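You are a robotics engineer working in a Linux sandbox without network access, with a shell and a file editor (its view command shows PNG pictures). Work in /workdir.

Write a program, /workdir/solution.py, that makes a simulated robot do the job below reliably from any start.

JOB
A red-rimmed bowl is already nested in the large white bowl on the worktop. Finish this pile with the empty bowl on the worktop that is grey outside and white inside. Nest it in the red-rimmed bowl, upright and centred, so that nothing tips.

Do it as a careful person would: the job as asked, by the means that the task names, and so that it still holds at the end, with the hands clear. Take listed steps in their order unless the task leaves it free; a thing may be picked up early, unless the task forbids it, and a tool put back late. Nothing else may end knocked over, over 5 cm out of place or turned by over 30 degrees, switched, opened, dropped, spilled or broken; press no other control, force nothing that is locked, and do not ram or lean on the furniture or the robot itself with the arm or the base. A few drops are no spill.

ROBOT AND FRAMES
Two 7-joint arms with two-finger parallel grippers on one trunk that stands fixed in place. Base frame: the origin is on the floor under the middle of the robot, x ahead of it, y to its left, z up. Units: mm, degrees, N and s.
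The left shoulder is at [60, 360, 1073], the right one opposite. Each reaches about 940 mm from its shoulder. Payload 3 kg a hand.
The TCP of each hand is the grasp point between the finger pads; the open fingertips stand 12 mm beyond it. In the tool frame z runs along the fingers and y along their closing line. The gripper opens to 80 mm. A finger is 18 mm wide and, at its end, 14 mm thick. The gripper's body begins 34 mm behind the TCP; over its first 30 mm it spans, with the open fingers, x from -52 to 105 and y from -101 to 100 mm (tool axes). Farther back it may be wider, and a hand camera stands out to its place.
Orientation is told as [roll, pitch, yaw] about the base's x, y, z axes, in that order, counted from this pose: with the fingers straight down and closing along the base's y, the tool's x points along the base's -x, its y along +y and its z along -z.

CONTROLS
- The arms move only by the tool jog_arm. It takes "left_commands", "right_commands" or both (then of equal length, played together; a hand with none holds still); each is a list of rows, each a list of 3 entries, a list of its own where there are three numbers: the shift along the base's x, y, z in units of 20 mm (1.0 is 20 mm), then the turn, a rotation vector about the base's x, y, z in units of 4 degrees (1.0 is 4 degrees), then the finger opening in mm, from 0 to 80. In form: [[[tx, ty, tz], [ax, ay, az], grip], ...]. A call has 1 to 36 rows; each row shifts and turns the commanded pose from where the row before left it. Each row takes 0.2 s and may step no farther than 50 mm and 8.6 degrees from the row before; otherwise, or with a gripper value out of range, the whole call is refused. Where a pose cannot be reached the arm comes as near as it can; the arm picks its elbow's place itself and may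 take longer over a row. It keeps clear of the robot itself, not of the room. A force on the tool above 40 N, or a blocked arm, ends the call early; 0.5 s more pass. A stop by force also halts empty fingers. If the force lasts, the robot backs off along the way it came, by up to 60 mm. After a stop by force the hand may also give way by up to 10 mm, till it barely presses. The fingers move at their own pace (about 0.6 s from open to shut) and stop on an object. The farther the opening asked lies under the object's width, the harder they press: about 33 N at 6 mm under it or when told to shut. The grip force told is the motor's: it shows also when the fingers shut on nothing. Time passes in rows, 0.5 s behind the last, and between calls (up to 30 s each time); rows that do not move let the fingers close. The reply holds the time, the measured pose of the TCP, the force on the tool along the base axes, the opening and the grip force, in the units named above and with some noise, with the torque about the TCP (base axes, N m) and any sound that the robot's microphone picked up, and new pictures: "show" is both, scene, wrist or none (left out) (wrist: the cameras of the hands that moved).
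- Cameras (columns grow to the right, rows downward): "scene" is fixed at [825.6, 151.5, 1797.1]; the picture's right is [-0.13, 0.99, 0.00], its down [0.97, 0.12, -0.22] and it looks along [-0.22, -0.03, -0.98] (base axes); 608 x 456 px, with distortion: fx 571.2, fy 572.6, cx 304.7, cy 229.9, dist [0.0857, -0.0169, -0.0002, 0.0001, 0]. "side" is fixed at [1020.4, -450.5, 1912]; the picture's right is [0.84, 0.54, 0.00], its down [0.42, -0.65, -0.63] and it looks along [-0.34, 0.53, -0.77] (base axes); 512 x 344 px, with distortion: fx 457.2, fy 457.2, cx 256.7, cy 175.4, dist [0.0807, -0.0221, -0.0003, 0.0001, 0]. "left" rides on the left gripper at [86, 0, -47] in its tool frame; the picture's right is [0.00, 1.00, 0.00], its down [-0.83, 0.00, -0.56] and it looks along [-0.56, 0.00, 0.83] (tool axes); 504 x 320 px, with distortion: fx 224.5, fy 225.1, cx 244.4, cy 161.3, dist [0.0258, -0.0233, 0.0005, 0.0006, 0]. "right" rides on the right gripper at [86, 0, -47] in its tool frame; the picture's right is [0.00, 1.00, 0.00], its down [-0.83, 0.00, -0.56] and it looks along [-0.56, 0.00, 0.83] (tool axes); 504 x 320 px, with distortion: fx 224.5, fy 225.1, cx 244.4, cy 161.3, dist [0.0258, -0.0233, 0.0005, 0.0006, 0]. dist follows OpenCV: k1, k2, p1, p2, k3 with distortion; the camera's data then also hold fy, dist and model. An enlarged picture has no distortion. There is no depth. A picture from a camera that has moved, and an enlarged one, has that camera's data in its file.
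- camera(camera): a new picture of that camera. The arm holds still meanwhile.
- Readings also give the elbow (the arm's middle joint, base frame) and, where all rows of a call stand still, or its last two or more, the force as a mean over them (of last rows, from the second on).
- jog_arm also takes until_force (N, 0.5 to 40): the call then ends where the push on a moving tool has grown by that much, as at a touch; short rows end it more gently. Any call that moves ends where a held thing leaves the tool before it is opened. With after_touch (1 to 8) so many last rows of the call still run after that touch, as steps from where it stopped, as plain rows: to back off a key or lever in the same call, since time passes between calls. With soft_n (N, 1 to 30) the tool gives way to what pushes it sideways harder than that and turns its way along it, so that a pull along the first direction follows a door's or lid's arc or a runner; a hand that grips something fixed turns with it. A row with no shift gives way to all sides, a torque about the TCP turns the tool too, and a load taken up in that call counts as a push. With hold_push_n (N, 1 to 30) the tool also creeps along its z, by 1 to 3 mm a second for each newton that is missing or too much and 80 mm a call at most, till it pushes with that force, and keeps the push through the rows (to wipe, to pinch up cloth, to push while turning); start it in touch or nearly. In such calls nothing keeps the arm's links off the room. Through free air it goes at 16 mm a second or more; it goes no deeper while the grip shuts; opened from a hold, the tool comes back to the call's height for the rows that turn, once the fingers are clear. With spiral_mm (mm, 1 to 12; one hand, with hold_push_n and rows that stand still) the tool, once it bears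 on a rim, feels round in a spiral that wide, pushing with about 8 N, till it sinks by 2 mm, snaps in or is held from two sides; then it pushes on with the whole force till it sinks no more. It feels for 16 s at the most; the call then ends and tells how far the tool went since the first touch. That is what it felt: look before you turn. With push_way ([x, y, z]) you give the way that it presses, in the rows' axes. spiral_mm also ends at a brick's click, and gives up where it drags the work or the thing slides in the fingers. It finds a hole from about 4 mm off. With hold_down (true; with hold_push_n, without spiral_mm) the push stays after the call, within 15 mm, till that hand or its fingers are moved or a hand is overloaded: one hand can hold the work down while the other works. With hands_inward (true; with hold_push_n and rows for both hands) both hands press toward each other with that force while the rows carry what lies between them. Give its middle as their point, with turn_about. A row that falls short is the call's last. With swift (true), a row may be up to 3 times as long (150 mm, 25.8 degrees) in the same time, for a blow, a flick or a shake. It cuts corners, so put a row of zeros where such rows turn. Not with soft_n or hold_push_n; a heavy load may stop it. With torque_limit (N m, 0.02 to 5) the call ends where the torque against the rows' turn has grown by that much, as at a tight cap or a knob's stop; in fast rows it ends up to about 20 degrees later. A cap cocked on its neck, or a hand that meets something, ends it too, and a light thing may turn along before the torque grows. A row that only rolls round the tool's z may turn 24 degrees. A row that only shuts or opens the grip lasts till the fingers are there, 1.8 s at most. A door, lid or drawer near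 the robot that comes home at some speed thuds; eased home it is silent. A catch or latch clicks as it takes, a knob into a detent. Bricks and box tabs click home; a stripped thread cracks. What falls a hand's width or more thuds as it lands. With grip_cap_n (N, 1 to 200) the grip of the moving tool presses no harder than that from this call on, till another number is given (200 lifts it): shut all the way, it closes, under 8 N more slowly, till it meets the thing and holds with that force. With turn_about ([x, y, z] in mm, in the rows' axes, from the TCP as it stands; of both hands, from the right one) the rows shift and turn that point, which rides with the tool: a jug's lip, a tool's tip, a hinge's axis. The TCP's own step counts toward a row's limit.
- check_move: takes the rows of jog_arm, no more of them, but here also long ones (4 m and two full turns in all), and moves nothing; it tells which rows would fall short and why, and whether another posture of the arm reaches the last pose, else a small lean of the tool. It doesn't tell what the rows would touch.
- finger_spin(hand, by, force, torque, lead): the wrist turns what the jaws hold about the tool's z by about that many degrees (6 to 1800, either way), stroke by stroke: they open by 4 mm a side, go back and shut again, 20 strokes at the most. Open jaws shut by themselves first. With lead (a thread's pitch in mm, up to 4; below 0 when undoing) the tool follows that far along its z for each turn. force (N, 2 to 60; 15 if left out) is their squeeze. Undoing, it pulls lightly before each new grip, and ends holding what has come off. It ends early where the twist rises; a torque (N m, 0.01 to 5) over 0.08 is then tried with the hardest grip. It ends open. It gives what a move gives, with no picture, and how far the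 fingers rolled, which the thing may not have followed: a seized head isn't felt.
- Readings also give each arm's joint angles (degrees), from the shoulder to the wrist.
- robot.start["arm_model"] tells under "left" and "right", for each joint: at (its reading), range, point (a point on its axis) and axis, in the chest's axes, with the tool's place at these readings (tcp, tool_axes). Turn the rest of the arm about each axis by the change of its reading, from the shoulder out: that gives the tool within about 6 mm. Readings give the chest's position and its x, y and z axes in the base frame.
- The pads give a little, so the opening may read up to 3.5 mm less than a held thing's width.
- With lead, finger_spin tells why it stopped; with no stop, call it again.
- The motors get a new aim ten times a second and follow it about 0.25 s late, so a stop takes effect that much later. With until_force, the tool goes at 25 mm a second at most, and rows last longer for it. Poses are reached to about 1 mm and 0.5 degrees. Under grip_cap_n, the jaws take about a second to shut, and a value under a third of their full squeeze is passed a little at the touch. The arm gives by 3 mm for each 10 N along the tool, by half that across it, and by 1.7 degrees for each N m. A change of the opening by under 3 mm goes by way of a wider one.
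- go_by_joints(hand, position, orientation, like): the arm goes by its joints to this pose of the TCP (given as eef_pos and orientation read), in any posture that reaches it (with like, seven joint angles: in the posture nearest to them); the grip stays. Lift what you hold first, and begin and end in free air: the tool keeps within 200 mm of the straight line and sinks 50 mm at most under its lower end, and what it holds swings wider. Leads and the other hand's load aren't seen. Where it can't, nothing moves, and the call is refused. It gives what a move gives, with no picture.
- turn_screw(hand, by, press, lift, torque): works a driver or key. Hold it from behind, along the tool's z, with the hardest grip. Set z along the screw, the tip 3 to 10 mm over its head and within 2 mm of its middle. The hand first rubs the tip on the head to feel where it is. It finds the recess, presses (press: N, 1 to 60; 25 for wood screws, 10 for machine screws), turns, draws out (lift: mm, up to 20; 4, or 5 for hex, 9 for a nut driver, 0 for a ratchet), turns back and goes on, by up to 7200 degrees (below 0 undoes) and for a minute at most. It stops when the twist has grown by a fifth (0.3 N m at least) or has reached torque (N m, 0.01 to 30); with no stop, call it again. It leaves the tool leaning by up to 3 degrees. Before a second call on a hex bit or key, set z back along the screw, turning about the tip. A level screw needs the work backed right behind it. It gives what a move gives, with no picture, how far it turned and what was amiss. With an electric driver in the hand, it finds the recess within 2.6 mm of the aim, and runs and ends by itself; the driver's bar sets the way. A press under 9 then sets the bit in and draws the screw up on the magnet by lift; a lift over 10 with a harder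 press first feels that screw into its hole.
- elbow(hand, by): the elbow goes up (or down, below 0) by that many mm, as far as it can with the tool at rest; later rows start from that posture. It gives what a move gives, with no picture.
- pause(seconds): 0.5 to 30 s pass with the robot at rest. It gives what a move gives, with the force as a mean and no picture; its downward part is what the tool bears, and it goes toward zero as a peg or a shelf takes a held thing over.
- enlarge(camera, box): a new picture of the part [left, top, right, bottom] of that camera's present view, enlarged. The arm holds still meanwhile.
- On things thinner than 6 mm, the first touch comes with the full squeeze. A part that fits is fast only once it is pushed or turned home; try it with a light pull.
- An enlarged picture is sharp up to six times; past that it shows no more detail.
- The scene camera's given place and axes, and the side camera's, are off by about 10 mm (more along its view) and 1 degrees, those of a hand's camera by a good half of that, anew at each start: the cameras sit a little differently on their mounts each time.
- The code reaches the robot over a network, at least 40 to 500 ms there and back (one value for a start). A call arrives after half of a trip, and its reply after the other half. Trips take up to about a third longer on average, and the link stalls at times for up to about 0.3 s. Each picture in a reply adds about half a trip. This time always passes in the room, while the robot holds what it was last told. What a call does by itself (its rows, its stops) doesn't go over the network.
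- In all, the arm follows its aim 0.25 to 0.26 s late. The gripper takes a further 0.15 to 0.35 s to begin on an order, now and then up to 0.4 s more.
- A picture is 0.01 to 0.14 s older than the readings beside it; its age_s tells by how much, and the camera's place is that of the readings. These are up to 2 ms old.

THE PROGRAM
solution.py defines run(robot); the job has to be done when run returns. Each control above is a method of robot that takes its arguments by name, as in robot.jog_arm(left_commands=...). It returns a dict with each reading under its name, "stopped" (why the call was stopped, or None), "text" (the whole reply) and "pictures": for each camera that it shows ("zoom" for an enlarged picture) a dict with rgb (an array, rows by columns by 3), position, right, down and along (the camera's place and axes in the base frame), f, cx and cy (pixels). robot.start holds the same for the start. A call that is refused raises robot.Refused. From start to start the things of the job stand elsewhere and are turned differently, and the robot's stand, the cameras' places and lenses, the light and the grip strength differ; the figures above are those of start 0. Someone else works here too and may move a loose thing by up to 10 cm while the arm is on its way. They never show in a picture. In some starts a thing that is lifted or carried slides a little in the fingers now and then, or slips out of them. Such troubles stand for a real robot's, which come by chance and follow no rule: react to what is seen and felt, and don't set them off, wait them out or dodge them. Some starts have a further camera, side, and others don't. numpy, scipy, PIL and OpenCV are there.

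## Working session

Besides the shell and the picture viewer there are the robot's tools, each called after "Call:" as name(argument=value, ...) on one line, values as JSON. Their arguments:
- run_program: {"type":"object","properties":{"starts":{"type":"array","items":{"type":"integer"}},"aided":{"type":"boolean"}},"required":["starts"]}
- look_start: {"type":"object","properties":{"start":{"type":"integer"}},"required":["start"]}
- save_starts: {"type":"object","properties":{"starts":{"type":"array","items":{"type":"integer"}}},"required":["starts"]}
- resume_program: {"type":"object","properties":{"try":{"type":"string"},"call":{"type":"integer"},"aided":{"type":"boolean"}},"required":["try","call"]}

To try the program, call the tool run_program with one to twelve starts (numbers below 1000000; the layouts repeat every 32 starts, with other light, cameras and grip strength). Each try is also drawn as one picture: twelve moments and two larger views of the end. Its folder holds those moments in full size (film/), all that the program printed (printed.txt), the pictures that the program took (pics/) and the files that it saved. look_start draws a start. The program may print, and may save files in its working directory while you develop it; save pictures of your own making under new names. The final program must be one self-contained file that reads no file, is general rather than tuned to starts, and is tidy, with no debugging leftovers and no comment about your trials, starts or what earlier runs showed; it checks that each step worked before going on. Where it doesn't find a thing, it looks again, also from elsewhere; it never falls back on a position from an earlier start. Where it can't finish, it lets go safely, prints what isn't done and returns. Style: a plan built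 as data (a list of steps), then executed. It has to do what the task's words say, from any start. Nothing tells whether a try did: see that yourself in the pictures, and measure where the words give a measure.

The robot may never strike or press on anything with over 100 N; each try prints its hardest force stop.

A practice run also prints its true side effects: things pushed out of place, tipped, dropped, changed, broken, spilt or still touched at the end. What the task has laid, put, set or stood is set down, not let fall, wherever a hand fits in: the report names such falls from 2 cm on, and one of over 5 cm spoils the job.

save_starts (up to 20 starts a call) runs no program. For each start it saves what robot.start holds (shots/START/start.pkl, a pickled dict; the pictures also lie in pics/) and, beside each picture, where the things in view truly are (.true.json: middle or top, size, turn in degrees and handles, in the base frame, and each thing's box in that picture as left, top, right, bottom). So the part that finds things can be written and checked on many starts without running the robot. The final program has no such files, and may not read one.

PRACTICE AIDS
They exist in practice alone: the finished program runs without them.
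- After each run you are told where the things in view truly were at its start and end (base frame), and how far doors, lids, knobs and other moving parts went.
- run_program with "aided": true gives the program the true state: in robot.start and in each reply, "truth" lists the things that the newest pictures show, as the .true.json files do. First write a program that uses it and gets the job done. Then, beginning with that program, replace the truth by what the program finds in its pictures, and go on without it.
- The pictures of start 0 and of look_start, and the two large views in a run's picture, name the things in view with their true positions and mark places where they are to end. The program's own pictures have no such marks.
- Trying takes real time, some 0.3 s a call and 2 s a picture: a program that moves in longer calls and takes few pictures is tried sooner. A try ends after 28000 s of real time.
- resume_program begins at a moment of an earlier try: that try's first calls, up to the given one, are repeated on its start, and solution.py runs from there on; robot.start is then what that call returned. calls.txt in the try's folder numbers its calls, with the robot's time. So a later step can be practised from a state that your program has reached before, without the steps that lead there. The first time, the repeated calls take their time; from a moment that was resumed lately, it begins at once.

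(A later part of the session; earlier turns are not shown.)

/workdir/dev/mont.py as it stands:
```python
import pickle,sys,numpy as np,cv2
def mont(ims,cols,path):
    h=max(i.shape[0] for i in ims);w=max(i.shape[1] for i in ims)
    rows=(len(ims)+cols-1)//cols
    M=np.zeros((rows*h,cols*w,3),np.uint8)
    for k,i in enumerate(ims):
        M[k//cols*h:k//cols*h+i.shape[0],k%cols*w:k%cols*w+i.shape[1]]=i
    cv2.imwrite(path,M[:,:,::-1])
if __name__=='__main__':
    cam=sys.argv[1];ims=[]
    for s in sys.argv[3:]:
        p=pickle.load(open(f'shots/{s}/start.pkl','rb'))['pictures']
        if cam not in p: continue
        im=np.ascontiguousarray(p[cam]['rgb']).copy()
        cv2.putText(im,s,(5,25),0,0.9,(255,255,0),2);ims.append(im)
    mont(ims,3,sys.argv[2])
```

View /workdir/dev/a.png

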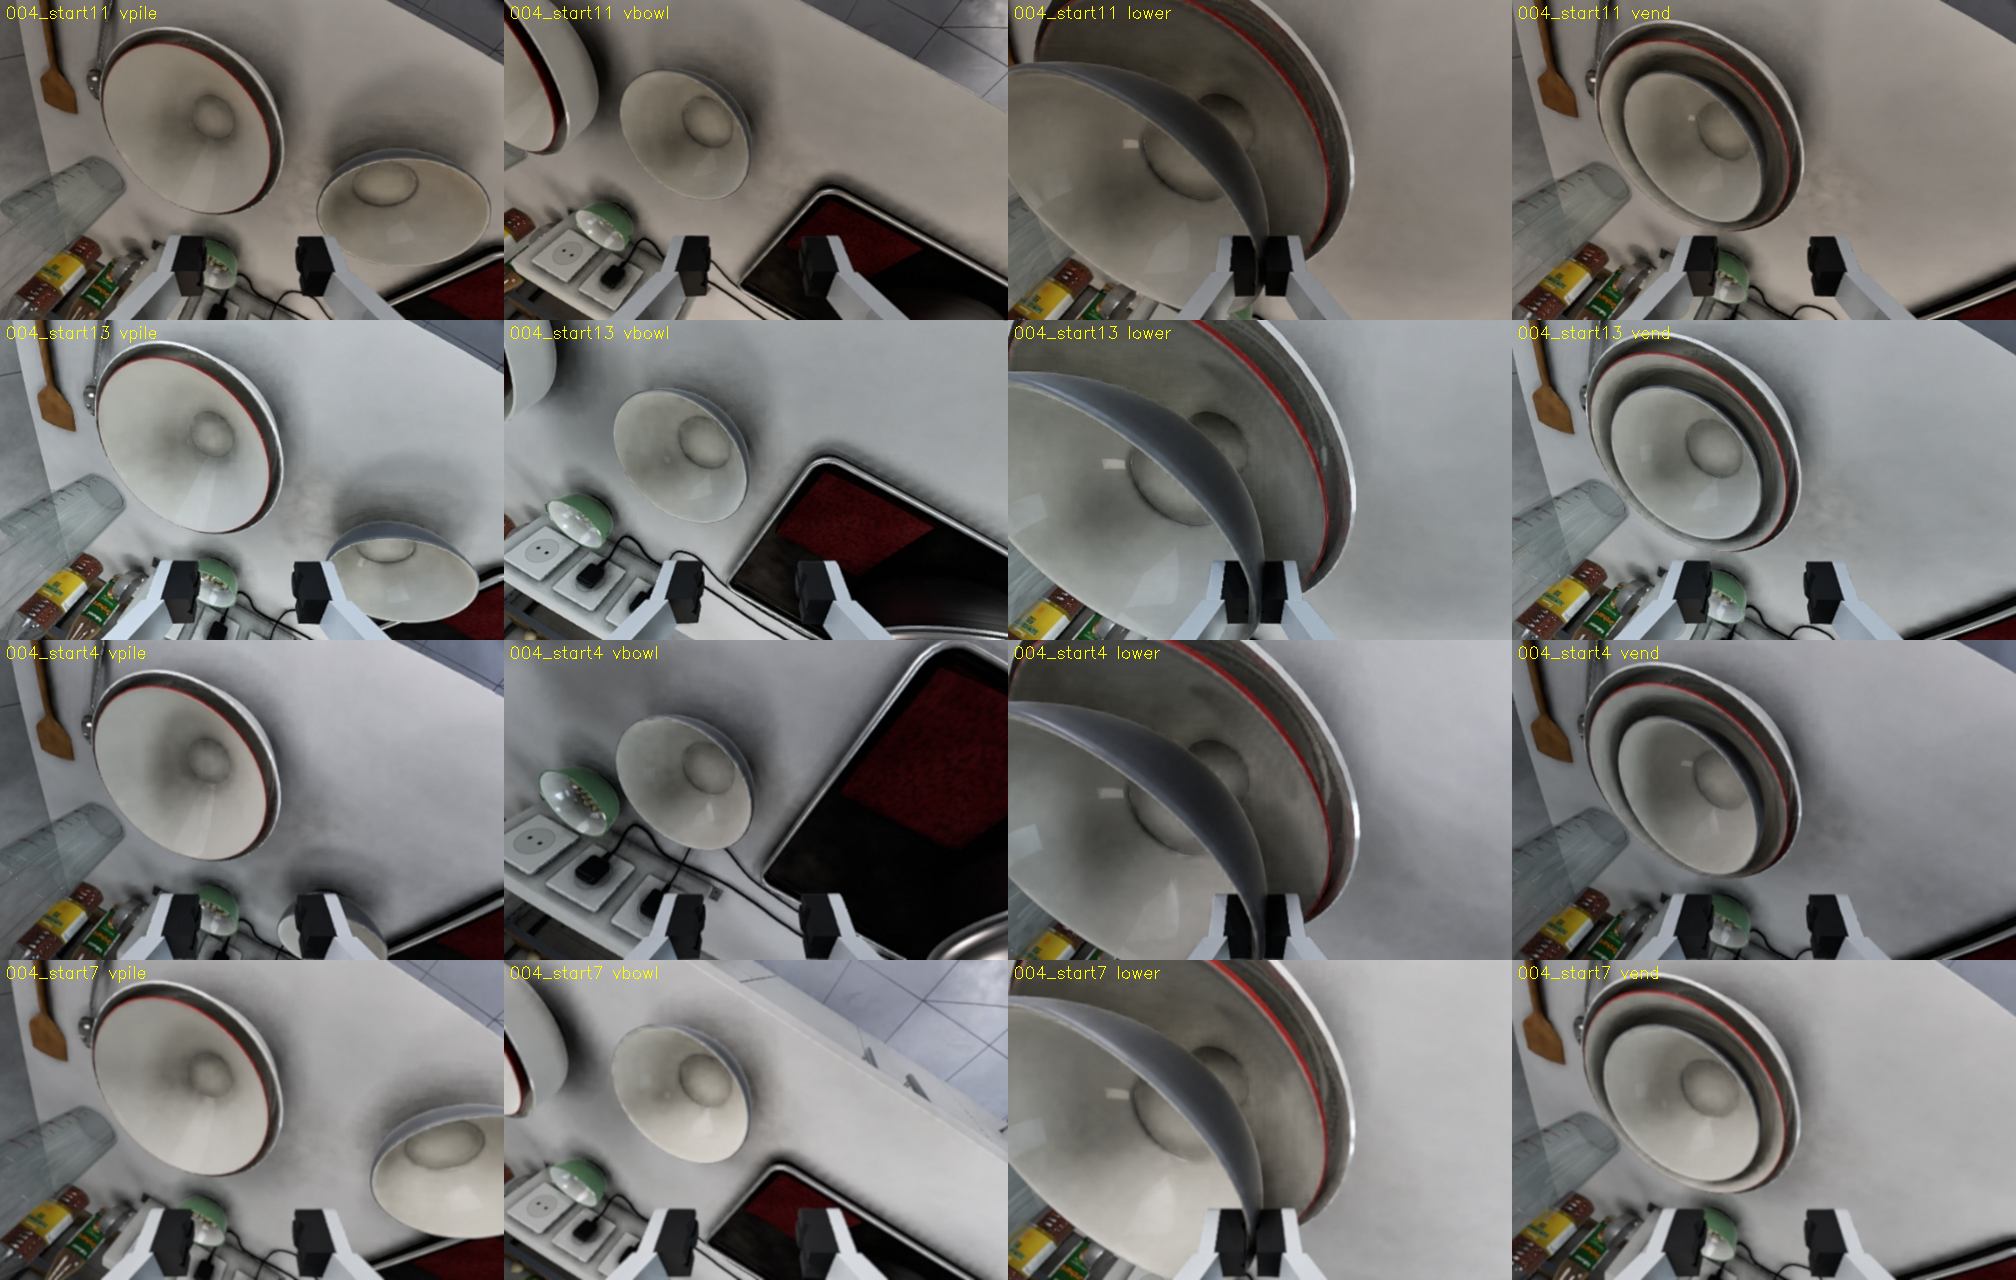

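```bash
cd /workdir; cat > dev/vis.py <<'E'
from dataclasses import dataclass

import cv2
import numpy as np
from scipy.ndimage import gaussian_filter1d, map_coordinates
from scipy.optimize import least_squares
from scipy.spatial.transform import Rotation

UP = np.array([0.0, 0.0, 1.0])


@dataclass(frozen=True)
class Shape:
    """A bowl as the cameras see it: the inner edge of its rim and the ring round its floor."""
    rim: float
    top: float
    floor: float
    depth: float
    colour: tuple

GREY = Shape(rim=73.0, top=918.0, floor=33.0, depth=60.0, colour=(0.75, 1.75, -1.5))
RED = Shape(rim=92.0, top=942.0, floor=28.0, depth=77.0, colour=(-1.0, 2.0, 0.0))


def unit(v):
    return v / (np.linalg.norm(v, axis=-1, keepdims=True) + 1e-12)


def turn(degrees):
    return Rotation.from_rotvec(degrees, degrees=True).as_matrix()


def axis_of(poses):
    """A pose is [x, y, z of the rim's middle, lean toward x, lean toward y]; this gives its axis."""
    lean = np.radians(np.asarray(poses)[..., 3:5])
    angle = np.linalg.norm(lean, axis=-1, keepdims=True)
    return np.concatenate([lean * np.sinc(angle / np.pi), np.cos(angle)], axis=-1)


def pose_of(middle, axis):
    angle = np.degrees(np.arccos(np.clip(axis[..., 2:], -1, 1)))
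    return np.concatenate([middle, unit(axis[..., :2]) * angle], axis=-1)


def ring(poses, radius, depth=0.0, count=48):
    poses = np.asarray(poses, float)
    axis = axis_of(poses)
    a = unit(np.cross([0.0, 1.0, 0.0], axis))
    b = np.cross(axis, a)
    angle = np.linspace(0, 2 * np.pi, count, endpoint=False)[:, None]
    middle = poses[..., :3] - depth * axis
    return middle[..., None, :] + radius * (np.cos(angle) * a[..., None, :] + np.sin(angle) * b[..., None, :])


class View:
    def __init__(self, picture, mount=np.zeros(6)):
        self.picture = picture
        self.log = np.log(picture["rgb"].astype(np.float32) + 20)
        self.height, self.width = self.log.shape[:2]
        self.focal = np.array([picture["f"], picture.get("fy", picture["f"])])
        self.remount(mount)

    def remount(self, mount):
        given = np.column_stack([self.picture[k] for k in ("right", "down", "along")])
        self.origin = self.picture["position"] + given @ mount[:3]
        self.axes = given @ turn(mount[3:])

    def project(self, points):
        local = (points - self.origin) @ self.axes
        depth = np.maximum(local[..., 2], 1.0)
        x, y = local[..., 0] / depth, local[..., 1] / depth
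        k1, k2, p1, p2, k3 = self.picture.get("dist", np.zeros(5))
        rr = np.minimum(x * x + y * y, 2.5)
        gain = 1 + rr * (k1 + rr * (k2 + rr * k3))
        bent = np.stack([x * gain + 2 * p1 * x * y + p2 * (rr + 2 * x * x),
                         y * gain + p1 * (rr + 2 * y * y) + 2 * p2 * x * y], axis=-1)
        pixels = bent * self.focal + [self.picture["cx"], self.picture["cy"]]
        inside = (pixels > 2).all(-1) & (pixels < [self.width - 3, self.height - 3]).all(-1)
        return pixels, inside & (rr < 2.5) & (depth > 1)

    def outline(self, points):
        pixels, seen = self.project(points)
        along = unit(np.roll(pixels, -1, axis=-2) - np.roll(pixels, 1, axis=-2))
        return pixels, np.stack([-along[..., 1], along[..., 0]], axis=-1), seen

    def signal(self, shape):
        return self.log @ np.float32(shape.colour)


def rim_scores(view, shape, poses, blur=1.3, least=0.6):
    smooth = cv2.GaussianBlur(view.signal(shape), (0, 0), blur)
    slope = -np.stack(np.gradient(smooth)[::-1], axis=-1)
    slope /= np.sqrt((slope ** 2).sum(-1, keepdims=True) + (0.006 / blur) ** 2)
    scores = []
    for part in np.array_split(poses, len(poses) // 4000 + 1):
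        pixels, outward, seen = view.outline(ring(part, shape.rim, count=40))
        at = np.rint(pixels * seen[..., None]).astype(int)
        match = np.clip((slope[at[..., 1], at[..., 0]] * outward).sum(-1), 0, 1) ** 6
        scores.append((match * seen).sum(-1) / np.maximum(seen.sum(-1), 40 * least))
    return np.concatenate(scores)


def trace(view, shape, pose, reach, hidden=None):
    """Edge points of the rim and of the floor ring near where the pose puts them."""
    found = []
    for kind, radius, depth, count in (("rim", shape.rim, 0.0, 120), ("floor", shape.floor, shape.depth, 40)):
        points = ring(pose, radius, depth, count)
        pixels, outward, seen = view.outline(points)
        if depth:
            axis, sight = axis_of(pose), view.origin - points
            crossing = points + sight * (depth / (sight @ axis))[:, None]
            seen &= np.linalg.norm(crossing - pose[:3], axis=1) < shape.rim - 4
        if hidden is not None:
            seen &= ~hidden(points)
        offsets = np.arange(-reach - 3, reach + 3.01, 0.5)
        sideways = outward[:, ::-1] * [1, -1]
        at = (pixels[:, None, None] + outward[:, None, None] * offsets[:, None, None]
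              + sideways[:, None, None] * np.array([-1.5, 0, 1.5])[:, None])
        image = view.log[..., 1] if depth else view.signal(shape)
        profile = map_coordinates(image, [at[..., 1], at[..., 0]], order=1, mode="nearest").mean(-1)
        response = (8 * gaussian_filter1d(profile, 2.4, order=2, truncate=6) if depth else -2 * gaussian_filter1d(profile, 1.4, order=1))
        peak = (response > np.roll(response, 1, 1)) & (response >= np.roll(response, -1, 1)) & (np.abs(offsets) <= reach)
        worth = np.where(peak, np.clip(response, 0, 0.06) * np.exp(-(offsets / reach) ** 2), 0)
        best = np.clip(worth.argmax(1), 1, len(offsets) - 2)
        rows = np.arange(count)
        before, top, after = (response[rows, best + k] for k in (-1, 0, 1))
        shift = offsets[best] + 0.25 * (after - before) / np.maximum(2 * top - before - after, 1e-9)
        keep = seen & peak[rows, best] & (top > 0.006)
        found.append(dict(kind=kind, radius=radius, depth=depth, count=count, keep=keep, seen=seen, outward=outward[keep],
                          pixels=(pixels + outward * shift[:, None])[keep], weight=np.clip(top[keep] / 0.025, 0, 1)))
    return found


def misfit(view, pose, edges):
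    out = []
    for e in edges:
        pixels, _ = view.project(ring(pose, e["radius"], e["depth"], e["count"])[e["keep"]])
        out.append(((pixels - e["pixels"]) * e["outward"]).sum(-1) * e["weight"])
    return np.concatenate(out)


def refine(view, shape, guess, slack=(20, 20, 20, 10, 10), hidden=None, reaches=(6, 4, 3, 2)):
    pose = np.array(guess, float)
    for reach in reaches:
        edges = trace(view, shape, pose, reach, hidden)
        pose = least_squares(lambda p: np.concatenate([misfit(view, p, edges), (p - guess) / slack]), pose, loss="cauchy", f_scale=reach / 4).x
    edges = trace(view, shape, pose, 2, hidden)
    rim = edges[0]
    miss = np.abs(misfit(view, pose, [rim]) / rim["weight"])
    return pose, edges, (miss < 1).sum() / max(rim["seen"].sum(), 30), np.median(miss) if len(miss) else 9


def grid(*ranges):
    return np.stack(np.meshgrid(*ranges, indexing="ij"), axis=-1).reshape(-1, len(ranges)).astype(float)
E
cat > dev/t1.py <<'E'
import sys,pickle,json,time
sys.path.insert(0,'dev')
from vis import *
np.set_printoptions(precision=1,suppress=True,linewidth=200)
for i in range(16):
    s=pickle.load(open(f'shots/{i}/start.pkl','rb'))
    T={}
    for c in s['pictures']:
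        for t in json.load(open(f'shots/{i}/pics/000_{c}.true.json'))['things']: T.setdefault(t['name'],{}).update(t)
    for sh,tr in ((GREY,T['cereal bowl']['centre']),(RED,T['noodle bowl']['top'])):
        o=f'{i:2d} '
        for c in ('scene','side','left','right'):
            v=View(s['pictures'][c]); t=time.time()
            G=grid(np.arange(400,1100,4),np.arange(-300,600,4),[sh.top],[0],[0])
            sc=rim_scores(v,sh,G)
            near=np.linalg.norm(G[:,:2]-tr[:2],axis=1)<55
            k=np.argmax(sc*near)
            o+=f'| {c} {sc[k]:.2f} vs {sc[~near].max():.2f} {G[k,0]-tr[0]:4.0f} {G[k,1]-tr[1]:4.0f} '
        print(o,f'{time.time()-t:.2f}')
E
python3 dev/t1.py
```

```text
 0 | scene 0.94 vs 0.39  -20  -17 | side 0.88 vs 0.50    8  -17 | left 0.94 vs 0.57    4    3 | right 0.87 vs 0.49    0   -5  0.30
 0 | scene 0.99 vs 0.39  -14  -21 | side 0.99 vs 0.44    6  -17 | left 0.91 vs 0.59   -2    7 | right 0.81 vs 0.54   -2   -1  0.29
 1 | scene 0.75 vs 0.62    1   -3 | side 0.82 vs 0.46    5    1 | left 0.94 vs 0.70    5   -3 | right 0.95 vs 0.61   13   13  0.32
 1 | scene 0.99 vs 0.76    6   -5 | side 0.99 vs 0.47    2   -1 | left 0.55 vs 0.56    2   -5 | right 0.96 vs 0.51   10    7  0.31
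 2 | scene 0.77 vs 0.54    7  -16 | side 0.59 vs 0.45  -17    0 | left 0.84 vs 0.63    3    0 | right 0.73 vs 0.53   -5  -12  0.30
 2 | scene 1.00 vs 0.69    6  -14 | side 0.87 vs 0.44  -18    2 | left 0.70 vs 0.61    6   -6 | right 0.65 vs 0.57   -6   -2  0.28
 3 | scene 0.72 vs 0.41    8   13 | side 0.65 vs 0.50   12    5 | left 0.74 vs 0.64    0    1 | right 0.96 vs 0.49    8    1  0.33
 3 | scene 0.98 vs 0.39   10   10 | side 0.99 vs 0.52   10    2 | left 0.81 vs 0.48   -2    2 | right 0.98 vs 0.42    6    2  0.30
 4 | scene 0.91 vs 0.56    4    4 | side 0.78 vs 0.47    4  -16 | left 0.93 vs 0.62    8    0 | right 0.92 vs 0.49   -8    4  0.29
 4 | scene 0.99 vs 0.71    3    6 | side 0.88 vs 0.56    7  -10 | left 0.63 vs 0.52   11   -2 | right 0.87 vs 0.47   -9    6  0.34
 5 | scene 0.94 vs 0.45    6   -5 | side 0.76 vs 0.55   -6   -5 | left 0.82 vs 0.51   -2   -9 | right 0.91 vs 0.51    2    3  0.29
 5 | scene 0.99 vs 0.56    6   -4 | side 0.99 vs 0.45   -6    0 | left 0.76 vs 0.56   -2   -8 | right 0.90 vs 0.40    6    4  0.27
 6 | scene 0.78 vs 0.50   -5   -4 | side 0.62 vs 0.81    3   -4 | left 0.67 vs 0.53   -1    0 | right 0.88 vs 0.49   -1    4  0.29
 6 | scene 0.96 vs 0.59   -2   -6 | side 0.99 vs 0.69    6   -6 | left 0.58 vs 0.57    6  -10 | right 0.95 vs 0.42   -2    2  0.28
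 7 | scene 0.72 vs 0.39   19   18 | side 0.80 vs 0.53   -5   -2 | left 0.62 vs 0.54    3    2 | right 0.65 vs 0.55   -1  -22  0.28
 7 | scene 1.00 vs 0.46   18   16 | side 0.98 vs 0.48   -6   -4 | left 0.71 vs 0.62    6    0 | right 0.46 vs 0.43  -26   -4  0.30
 8 | scene 0.74 vs 0.48    1   -9 | side 0.90 vs 0.59    1    7 | left 0.70 vs 0.65   -7   -5 | right 0.98 vs 0.49  -11   -5  0.27
 8 | scene 0.99 vs 0.46    3  -10 | side 0.98 vs 0.49   -1    2 | left 0.64 vs 0.60   -9   -6 | right 0.75 vs 0.39   -9   -6  0.30
 9 | scene 0.72 vs 0.48    4   -1 | side 0.58 vs 0.41   12  -13 | left 0.74 vs 0.52   -8   11 | right 0.75 vs 0.44    0  -25  0.28
 9 | scene 1.00 vs 0.57    3   -2 | side 0.83 vs 0.42   15  -18 | left 0.67 vs 0.50   -1    6 | right 0.65 vs 0.44   -5  -14  0.27
10 | scene 0.87 vs 0.48   -5    2 | side 0.56 vs 0.55   -1  -34 | left 0.83 vs 0.55    3    2 | right 0.41 vs 0.64   -5  -10  0.30
10 | scene 0.97 vs 0.41   -2   -1 | side 0.98 vs 0.57   -2  -25 | left 0.71 vs 0.58    2    3 | right 0.82 vs 0.43  -10   -9  0.32
11 | scene 0.62 vs 0.48  -13   22 | side 0.62 vs 0.47    3    2 | left 0.85 vs 0.63    3    2 | right 0.75 vs 0.46   -1    6  0.31
11 | scene 0.90 vs 0.48  -10   19 | side 0.95 vs 0.42    2   -1 | left 0.73 vs 0.47    2   -1 | right 0.98 vs 0.43   -2    3  0.28
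12 | scene 0.73 vs 0.63   12   17 | side 0.73 vs 0.50   -4   -7 | left 0.85 vs 0.67   -8    1 | right 0.80 vs 0.48    4   -3  0.29
12 | scene 1.00 vs 0.75    6   15 | side 0.99 vs 0.51   -6   -5 | left 0.77 vs 0.54  -10    3 | right 0.76 vs 0.40    6   -5  0.28
13 | scene 0.90 vs 0.49    6    5 | side 0.73 vs 0.55  -22   13 | left 0.88 vs 0.69   -2    1 | right 0.66 vs 0.44    2    1  0.30
13 | scene 0.99 vs 0.56    6   11 | side 0.97 vs 0.53  -14    7 | left 0.65 vs 0.52   -6    3 | right 0.96 vs 0.50    6    3  0.31
14 | scene 0.90 vs 0.51  -18   26 | side 0.75 vs 0.45   14   -6 | left 0.77 vs 0.48   -2    2 | right 0.89 vs 0.51   -6   -6  0.29
14 | scene 1.00 vs 0.42  -18   28 | side 0.98 vs 0.49   10   -4 | left 0.60 vs 0.54    2   -4 | right 0.72 vs 0.45  -10   -4  0.29
15 | scene 0.79 vs 0.46    8   -4 | side 0.71 vs 0.48    4    0 | left 0.81 vs 0.68   -8    0 | right 0.85 vs 0.43   -8   -8  0.28
15 | scene 1.00 vs 0.51   10   -5 | side 0.84 vs 0.42   10   -1 | left 0.69 vs 0.62   -6   -5 | right 0.92 vs 0.49  -10   -9  0.28
```

```bash
cd /workdir; cat > dev/t2.py <<'E'
import sys,pickle,json,time,glob
sys.path.insert(0,'dev')
from vis import *
from mont import mont
np.set_printoptions(precision=2,suppress=True,linewidth=200)
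def draw(v,pose,edges,k=2):
    im=cv2.resize(v.picture['rgb'],None,fx=k,fy=k,interpolation=cv2.INTER_CUBIC)
    for e in edges:
        for p in e['pixels']: cv2.circle(im,tuple(np.rint((p+.5)*k-.5).astype(int)),1,(0,255,0),-1)
    return im
obs=[];ims=[]
runs=sorted(glob.glob('runs/004*'))
for ri,d in enumerate(runs):
    L=pickle.load(open(d+'/log.pkl','rb'))
    for tag,r,pl,pr,T in L:
        for sh,name,tags in ((GREY,'cereal bowl',('start','vbowl','pre','down')),(RED,'noodle bowl',('start','vpile'))):
            if tag not in tags: continue
            tr=T[name].get('centre') or T[name]['top']
            v=View(r['pictures']['left'])
            G=grid(tr[0]+np.arange(-20,21,1.5),tr[1]+np.arange(-20,21,1.5),sh.top+np.arange(-8,9,2),[0],[0])
            g=G[rim_scores(v,sh,G,blur=2).argmax()]
            pose,edges,q,m=refine(v,sh,g)
            if ri<3: print(d,tag,name,pose-[tr[0],tr[1],sh.top,0,0],f'{q:.2f} {m:.2f}')
            if ri==0: ims.append(draw(v,pose,edges)[:,:660])
            obs.append((ri,v,sh,edges,np.array(tr[:2]),tag))
mont(ims,3,'dev/a.png')
n=len(runs)
def res(x,split=False):
    out=[]
    for ri,v,sh,edges,tr,tag in obs:
        y=x[8+ri*10:18+ri*10]; v.remount(y[:6])
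        p=x[:4] if sh is GREY else x[4:8]
        o=y[6:8] if sh is GREY else y[8:10]
        edges[0]['radius']=p[0];edges[1]['radius']=p[2];edges[1]['depth']=p[3]
        out.append(misfit(v,np.r_[tr+o,p[1],0,0],edges))
    if split: return out
    y=x[8:].reshape(n,10)
    return np.concatenate(out+[(y/[3,3,3,.4,.4,.4,.2,.2,.2,.2]).ravel()])
x0=np.r_[GREY.rim,GREY.top,GREY.floor,GREY.depth,RED.rim,RED.top,RED.floor,RED.depth,np.zeros(10*n)]
x=least_squares(res,x0,loss='soft_l1',f_scale=.5,max_nfev=15).x
print(x[:8]);print(x[8:].reshape(n,10))
o=res(x,True)
for tg in ('start','vpile','vbowl','pre','down'): print(tg,np.mean([np.median(np.abs(a)) for a,b in zip(o,obs) if b[5]==tg]))
pickle.dump({d:x[8+i*10:14+i*10] for i,d in enumerate(runs)},open('dev/mounts.pkl','wb'))
E
time python3 dev/t2.py
```

```text
runs/004_start10 start cereal bowl [ 2.22  1.85 -1.6  -1.24 -0.13] 1.00 0.14
runs/004_start10 start noodle bowl [-2.43  6.08  2.56 -0.64  0.1 ] 0.80 0.16
runs/004_start10 vpile noodle bowl [-0.99  0.21  2.61  0.79 -0.14] 1.00 0.12
runs/004_start10 vbowl cereal bowl [ 1.96  1.78 -0.85 -0.43 -0.67] 0.98 0.10
runs/004_start10 pre cereal bowl [ 2.12  1.34  0.43  0.04 -0.26] 0.93 0.14
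runs/004_start10 down cereal bowl [ 3.28  2.25 -0.25 -0.01 -0.78] 0.79 0.24
runs/004_start11 start cereal bowl [ 2.33  2.48 -2.33 -1.52  1.17] 1.00 0.09
runs/004_start11 start noodle bowl [-3.53  3.29  1.78 -0.93  0.67] 0.81 0.20
runs/004_start11 vpile noodle bowl [-3.88  1.54  0.48  0.39 -0.42] 1.00 0.14
runs/004_start11 vbowl cereal bowl [-0.6   2.15 -1.68 -0.83 -0.44] 1.00 0.13
runs/004_start11 pre cereal bowl [-1.3   2.15 -1.75 -0.26 -0.09] 0.95 0.12
runs/004_start11 down cereal bowl [-0.4   3.22 -3.05 -0.48 -1.15] 0.64 0.43
runs/004_start12 start cereal bowl [-6.02 -0.51 -6.38 -1.05  0.99] 1.00 0.12
runs/004_start12 start noodle bowl [-13.2    2.63   0.2   -0.17   0.63] 0.82 0.16
runs/004_start12 vpile noodle bowl [-4.62 -8.62 -1.06  0.33  0.41] 1.00 0.11
runs/004_start12 vbowl cereal bowl [-2.   -6.61 -4.33 -1.45  0.62] 1.00 0.15
runs/004_start12 pre cereal bowl [-2.76 -5.7  -4.03 -0.72  0.92] 0.96 0.15
runs/004_start12 down cereal bowl [-3.2  -5.56 -3.76 -0.63  1.23] 0.81 0.30
[ 73.43 919.53  33.01  58.24  93.7  942.83  29.35  76.84]
[[ 2.88 -0.03 -1.88  0.06 -0.57  0.07  0.08  0.67  0.45  0.24]
 [-3.45  0.97 -3.79  0.29  0.27 -0.32  0.33  0.32 -0.39  0.5 ]
 [-3.16  6.7  -2.02 -0.43  0.38  0.43  0.1  -0.98  0.16 -1.81]
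 [-0.61 -0.69  0.12 -0.42  0.02 -0.56 -0.13  1.1   0.    1.04]
 [-3.98 -0.47  1.52  0.3   0.4  -0.71 -0.7   0.57 -0.59  0.04]
 [-4.34  0.76 -4.87 -0.13  0.47  0.53 -0.02 -0.18 -0.4  -0.32]
 [-0.87 -3.99  2.22  0.12  0.06 -0.32 -0.58  1.43 -0.23  1.27]
 [ 4.1   2.29 -8.19  0.09  0.53 -0.15  1.23 -0.48  1.67 -0.25]
 [ 0.21  0.09  7.54  0.07 -0.06 -0.22  0.29  0.48  0.02 -0.21]
 [ 1.81  0.42  6.25  0.07 -0.43  0.13  0.02  0.41 -0.03  0.15]
 [ 0.65  3.27  6.14 -0.48  0.53 -0.    0.01  0.13  0.67  0.51]
 [-5.49  5.2   7.86  0.08 -0.25  0.06 -2.56  0.75 -1.45  0.47]]
start 0.31885710192452404
vpile 0.2704269068470508
vbowl 0.3220146395633538
pre 0.33228998808158355
down 0.5586300119035593
real	0m33.397s
user	0m34.192s
sys	0m0.787s
```

View /workdir/dev/a.png

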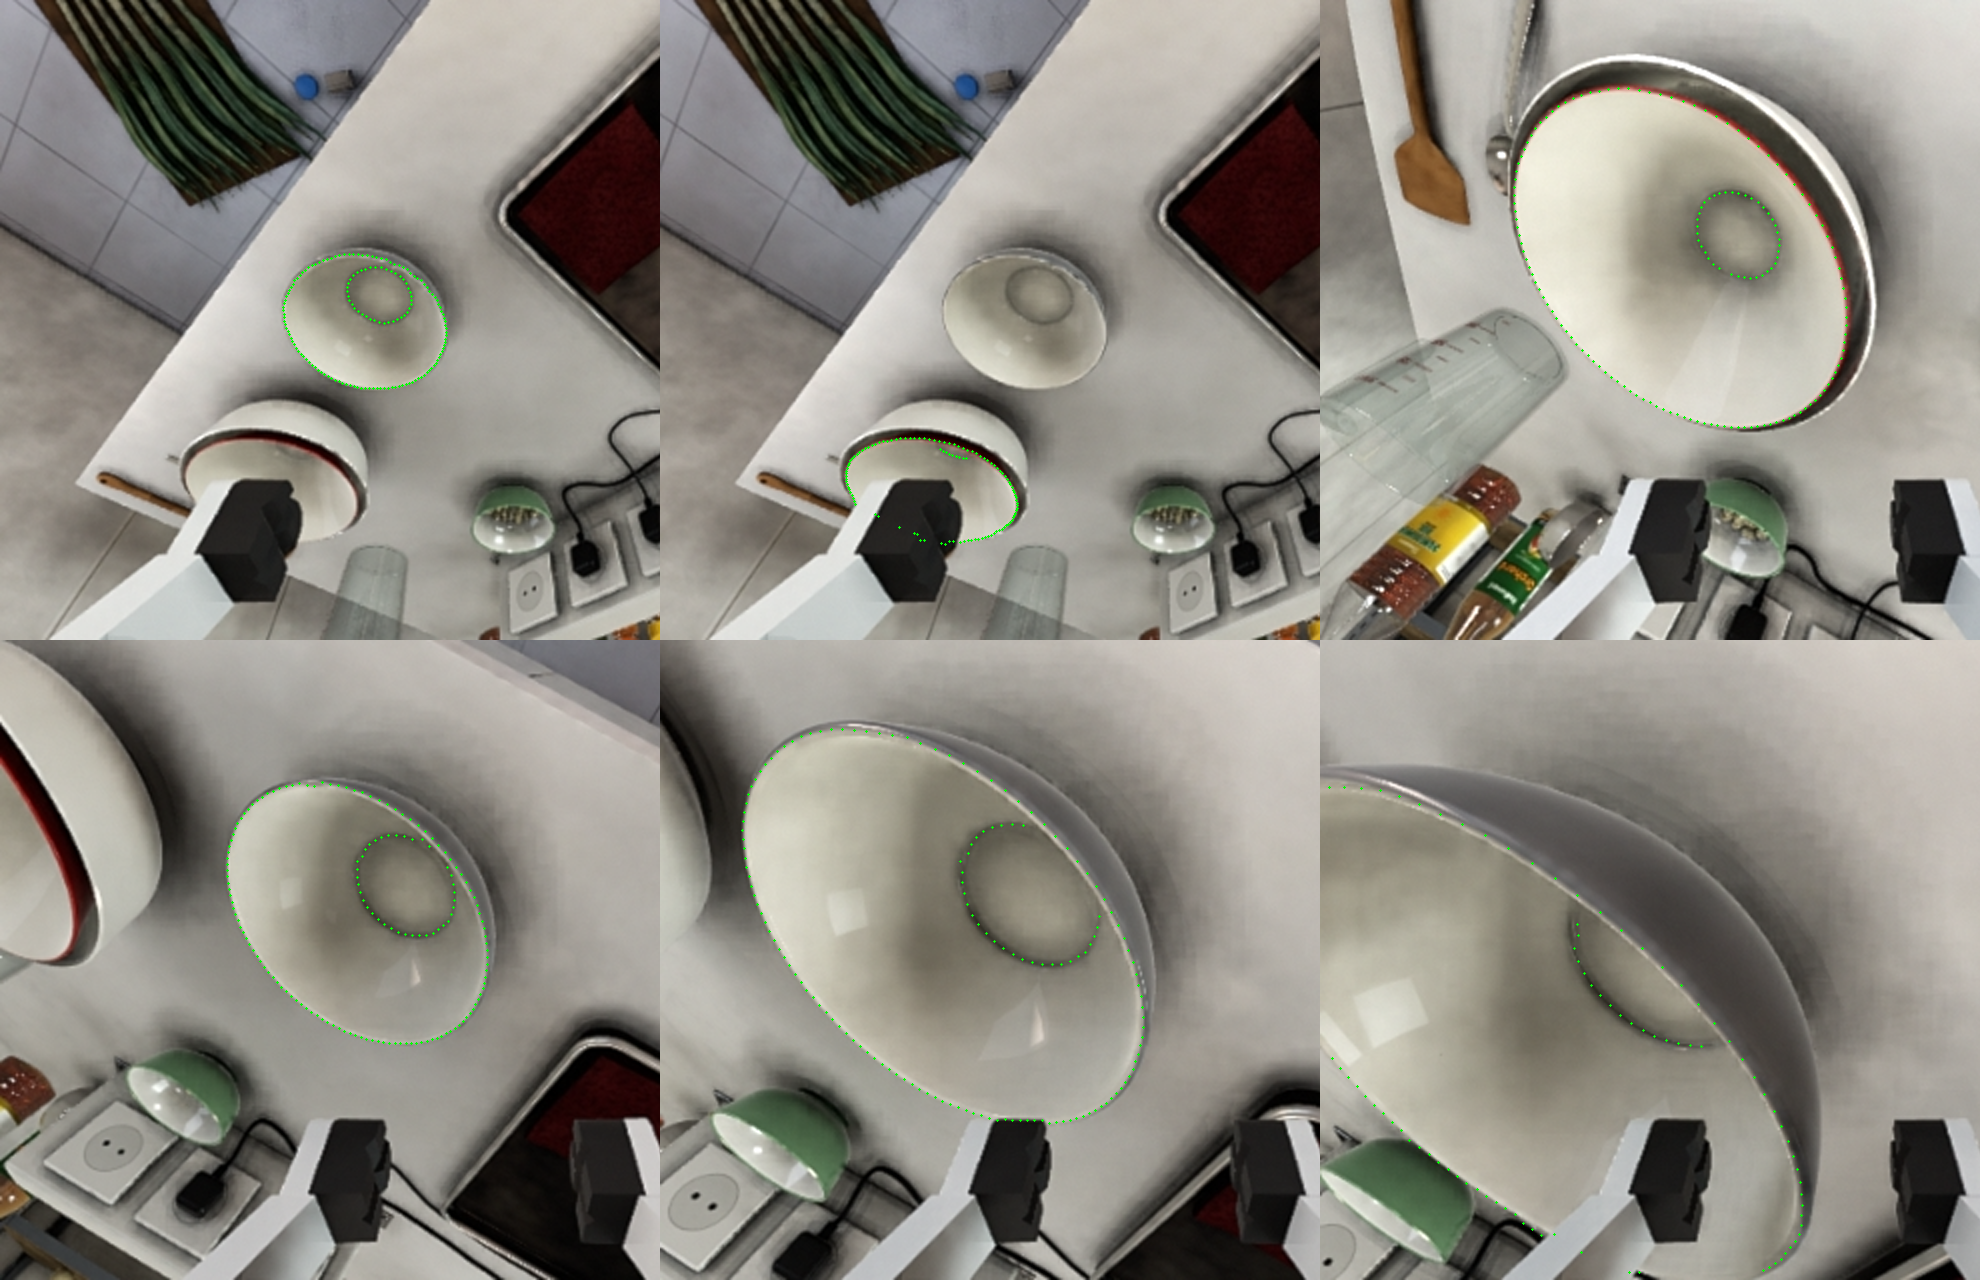

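```bash
cd /workdir; sed -i 's/return np.concatenate(out+\[(y/return np.concatenate(out+[np.repeat([x[1]-918,x[5]-942],200)*3,(y/; s/\.2,\.2,\.2,\.2\]/1,1,1,1]/; s/if ri<3:/if 0:/' dev/t2.py; python3 dev/t2.py
```

```text
[ 73.55 918.03  33.04  58.22  93.5  941.98  29.28  76.64]
[[ 2.96 -0.5  -0.5   0.03 -0.56  0.07  0.79  1.08  0.51  0.55]
 [-2.8   0.64 -2.51  0.27  0.23 -0.23  0.6   0.79 -0.86  0.84]
 [-2.76  5.81 -0.9  -0.47  0.32  0.48  0.4  -1.07 -0.02 -2.07]
 [ 0.06 -1.16  1.32 -0.43 -0.03 -0.51  0.07  1.42 -0.41  1.2 ]
 [-2.97 -0.98  2.6   0.3   0.32 -0.59 -0.85  0.82 -1.35  0.03]
 [-3.29  0.1  -3.82 -0.13  0.35  0.65 -0.2  -0.14 -1.16 -0.5 ]
 [ 0.06 -4.35  3.43  0.13  0.01 -0.28 -0.61  1.93 -0.92  1.55]
 [ 4.07  1.26 -6.95  0.02  0.51 -0.16  1.92 -0.57  1.8  -0.52]
 [ 0.66 -0.68  8.66  0.04 -0.1  -0.19  0.57  0.55 -0.33 -0.34]
 [ 2.23 -0.07  7.41  0.06 -0.45  0.2   0.36  0.73 -0.36  0.27]
 [ 1.18  2.23  7.13 -0.53  0.47  0.01  0.11 -0.05  0.28  0.2 ]
 [-4.58  4.09  8.61  0.01 -0.31  0.07 -2.64  0.56 -2.15  0.49]]
start 0.3446639891430843
vpile 0.2616206515467387
vbowl 0.32390768002055376
pre 0.3236324202462392
down 0.6086678467205182
```

```bash
cd /workdir; sed -i 's/rim=73.0, top=918.0, floor=33.0, depth=60.0/rim=73.5, top=918.0, floor=33.0, depth=58.2/; s/rim=92.0, top=942.0, floor=28.0, depth=77.0/rim=93.5, top=942.0, floor=29.3, depth=76.6/' dev/vis.py
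cat > dev/t3.py <<'E'
import sys,pickle,json,time,glob
sys.path.insert(0,'dev')
from vis import *
np.set_printoptions(precision=1,suppress=True,linewidth=200,floatmode='fixed',sign=' ')
M=pickle.load(open('dev/mounts.pkl','rb'))
for d in sorted(glob.glob(sys.argv[1])):
    L=pickle.load(open(d+'/log.pkl','rb'))
    m=M.get('runs/004_'+d.split('_')[1],np.zeros(6))
    print(d,open(d+'/printed.txt').readline().strip())
    for tag,r,pl,pr,T in L:
        if tag not in sys.argv[2].split(','): continue
        tr=np.array(T['cereal bowl']['centre'])
        v=View(r['pictures']['left'],m)
        G=grid(tr[0]+np.arange(-8,9,2),tr[1]+np.arange(-8,9,2),tr[2]+34+np.arange(-4,5,2),np.arange(-9,10,3),np.arange(-9,10,3))
        g=G[rim_scores(v,GREY,G,blur=2).argmax()]
        pose,edges,q,mm=refine(v,GREY,g)
        u=unit(pl[1][:2,1]); t=np.array([-u[1],u[0]])
        print('   ',tag,'err',pose[:3]-34*axis_of(pose)-tr,'lean to robot, side',np.array([pose[3:]@u,pose[3:]@t]),T['cereal bowl']['tilt'],f'q {q:.2f} {mm:.2f}')
E
python3 dev/t3.py 'runs/004*' lower2,open,vend
```

```text
runs/004_start10 PAR 2 -2 8 24
    lower2 err [-1.0  0.6  0.1] lean to robot, side [ 2.2 -0.1] 2 q 0.83 0.23
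    open err [ 0.1  0.6 -0.1] lean to robot, side [-0.2 -0.4] 0 q 0.76 0.19
    vend err [-1.7 -0.4  0.6] lean to robot, side [-7.3 -1.3] 8 q 0.87 0.10
runs/004_start11 PAR -1 0 8 24
    lower2 err [ 3.3  5.0  3.9] lean to robot, side [ 0.4  6.3] 1 q 0.39 0.65
    open err [-0.5  0.4  0.8] lean to robot, side [-0.5  0.4] 0 q 0.77 0.28
    vend err [-0.9  0.1  1.0] lean to robot, side [-7.6 -0.6] 8 q 0.93 0.13
runs/004_start12 PAR -1 0 12 24
runs/004_start13 PAR 6 0 12 18
    lower2 err [ 0.1  0.7 -0.7] lean to robot, side [ 1.0  1.6] 1 q 0.87 0.20
    open err [ 0.4  1.1 -1.4] lean to robot, side [ 1.6  1.1] 1 q 0.87 0.22
    vend err [-0.4  1.1  1.2] lean to robot, side [ 0.2  2.0] 1 q 0.96 0.12
runs/004_start14 PAR 9 0 8 24
    lower2 err [-1.1  0.1 -0.9] lean to robot, side [ 1.9 -0.1] 1 q 0.78 0.22
    open err [ 0.2  4.0  2.6] lean to robot, side [-1.0 -0.0] 5 q 0.72 0.35
    vend err [-3.5 -0.9  1.4] lean to robot, side [-5.7 -5.2] 8 q 0.93 0.12
runs/004_start3 PAR 6 0 8 18
    lower2 err [-0.1  0.1  0.4] lean to robot, side [ 0.0  0.1] 0 q 0.97 0.14
    open err [-1.9 -1.2  0.6] lean to robot, side [-0.1  1.1] 1 q 0.81 0.17
    vend err [-1.7 -0.8  0.5] lean to robot, side [-0.4  3.9] 4 q 1.00 0.19
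runs/004_start4 PAR 6 0 8 30
    lower2 err [-0.7  2.3 -1.3] lean to robot, side [ 1.0  1.8] 1 q 0.78 0.16
    open err [-0.6  2.0 -0.6] lean to robot, side [ 0.5  1.6] 1 q 0.83 0.30
    vend err [-1.8  0.4  0.5] lean to robot, side [-8.6  3.5] 9 q 0.95 0.25
runs/004_start5 PAR 6 0 12 30
    lower2 err [ 2.5 -1.7  0.5] lean to robot, side [ 0.4  0.3] 1 q 0.89 0.19
    open err [ 1.6 -2.2 -0.1] lean to robot, side [ 0.1 -0.1] 0 q 0.73 0.32
    vend err [ 1.6 -1.4  0.9] lean to robot, side [-3.2  1.8] 4 q 1.00 0.22
runs/004_start6 PAR 2 0 8 18
    lower2 err [ 0.0  0.5  0.6] lean to robot, side [-0.1  0.2] 0 q 0.97 0.18
    open err [ 2.6  0.5 -1.8] lean to robot, side [ 0.7  0.1] 1 q 0.69 0.34
    vend err [-0.8 -0.8  0.3] lean to robot, side [ 2.5  0.3] 2 q 1.00 0.14
runs/004_start7 PAR 2 0 8 30
    lower2 err [ 0.5  0.8 -0.4] lean to robot, side [-1.1  2.2] 2 q 0.71 0.29
    open err [-0.9 -0.1  1.4] lean to robot, side [ 0.0 -0.1] 0 q 0.61 0.41
    vend err [-2.3 -0.8  2.0] lean to robot, side [ 0.6  1.6] 2 q 1.00 0.19
runs/004_start8 PAR 2 0 12 24
    lower2 err [ 0.2 -0.0  0.2] lean to robot, side [-0.1  0.5] 1 q 0.89 0.17
    open err [ 0.9  0.5 -0.9] lean to robot, side [ 0.3  0.4] 1 q 0.69 0.39
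    vend err [-0.5 -0.2 -0.1] lean to robot, side [-7.6  1.9] 8 q 0.97 0.20
runs/004_start9 PAR 6 -2 8 24
    lower2 err [-3.0  0.0 -0.2] lean to robot, side [ 0.7  0.3] 1 q 0.77 0.24
    open err [-3.5  0.9  0.3] lean to robot, side [-0.1  1.1] 1 q 0.71 0.35
    vend err [-2.1 -0.1 -0.1] lean to robot, side [-5.3  1.6] 6 q 0.97 0.13
```

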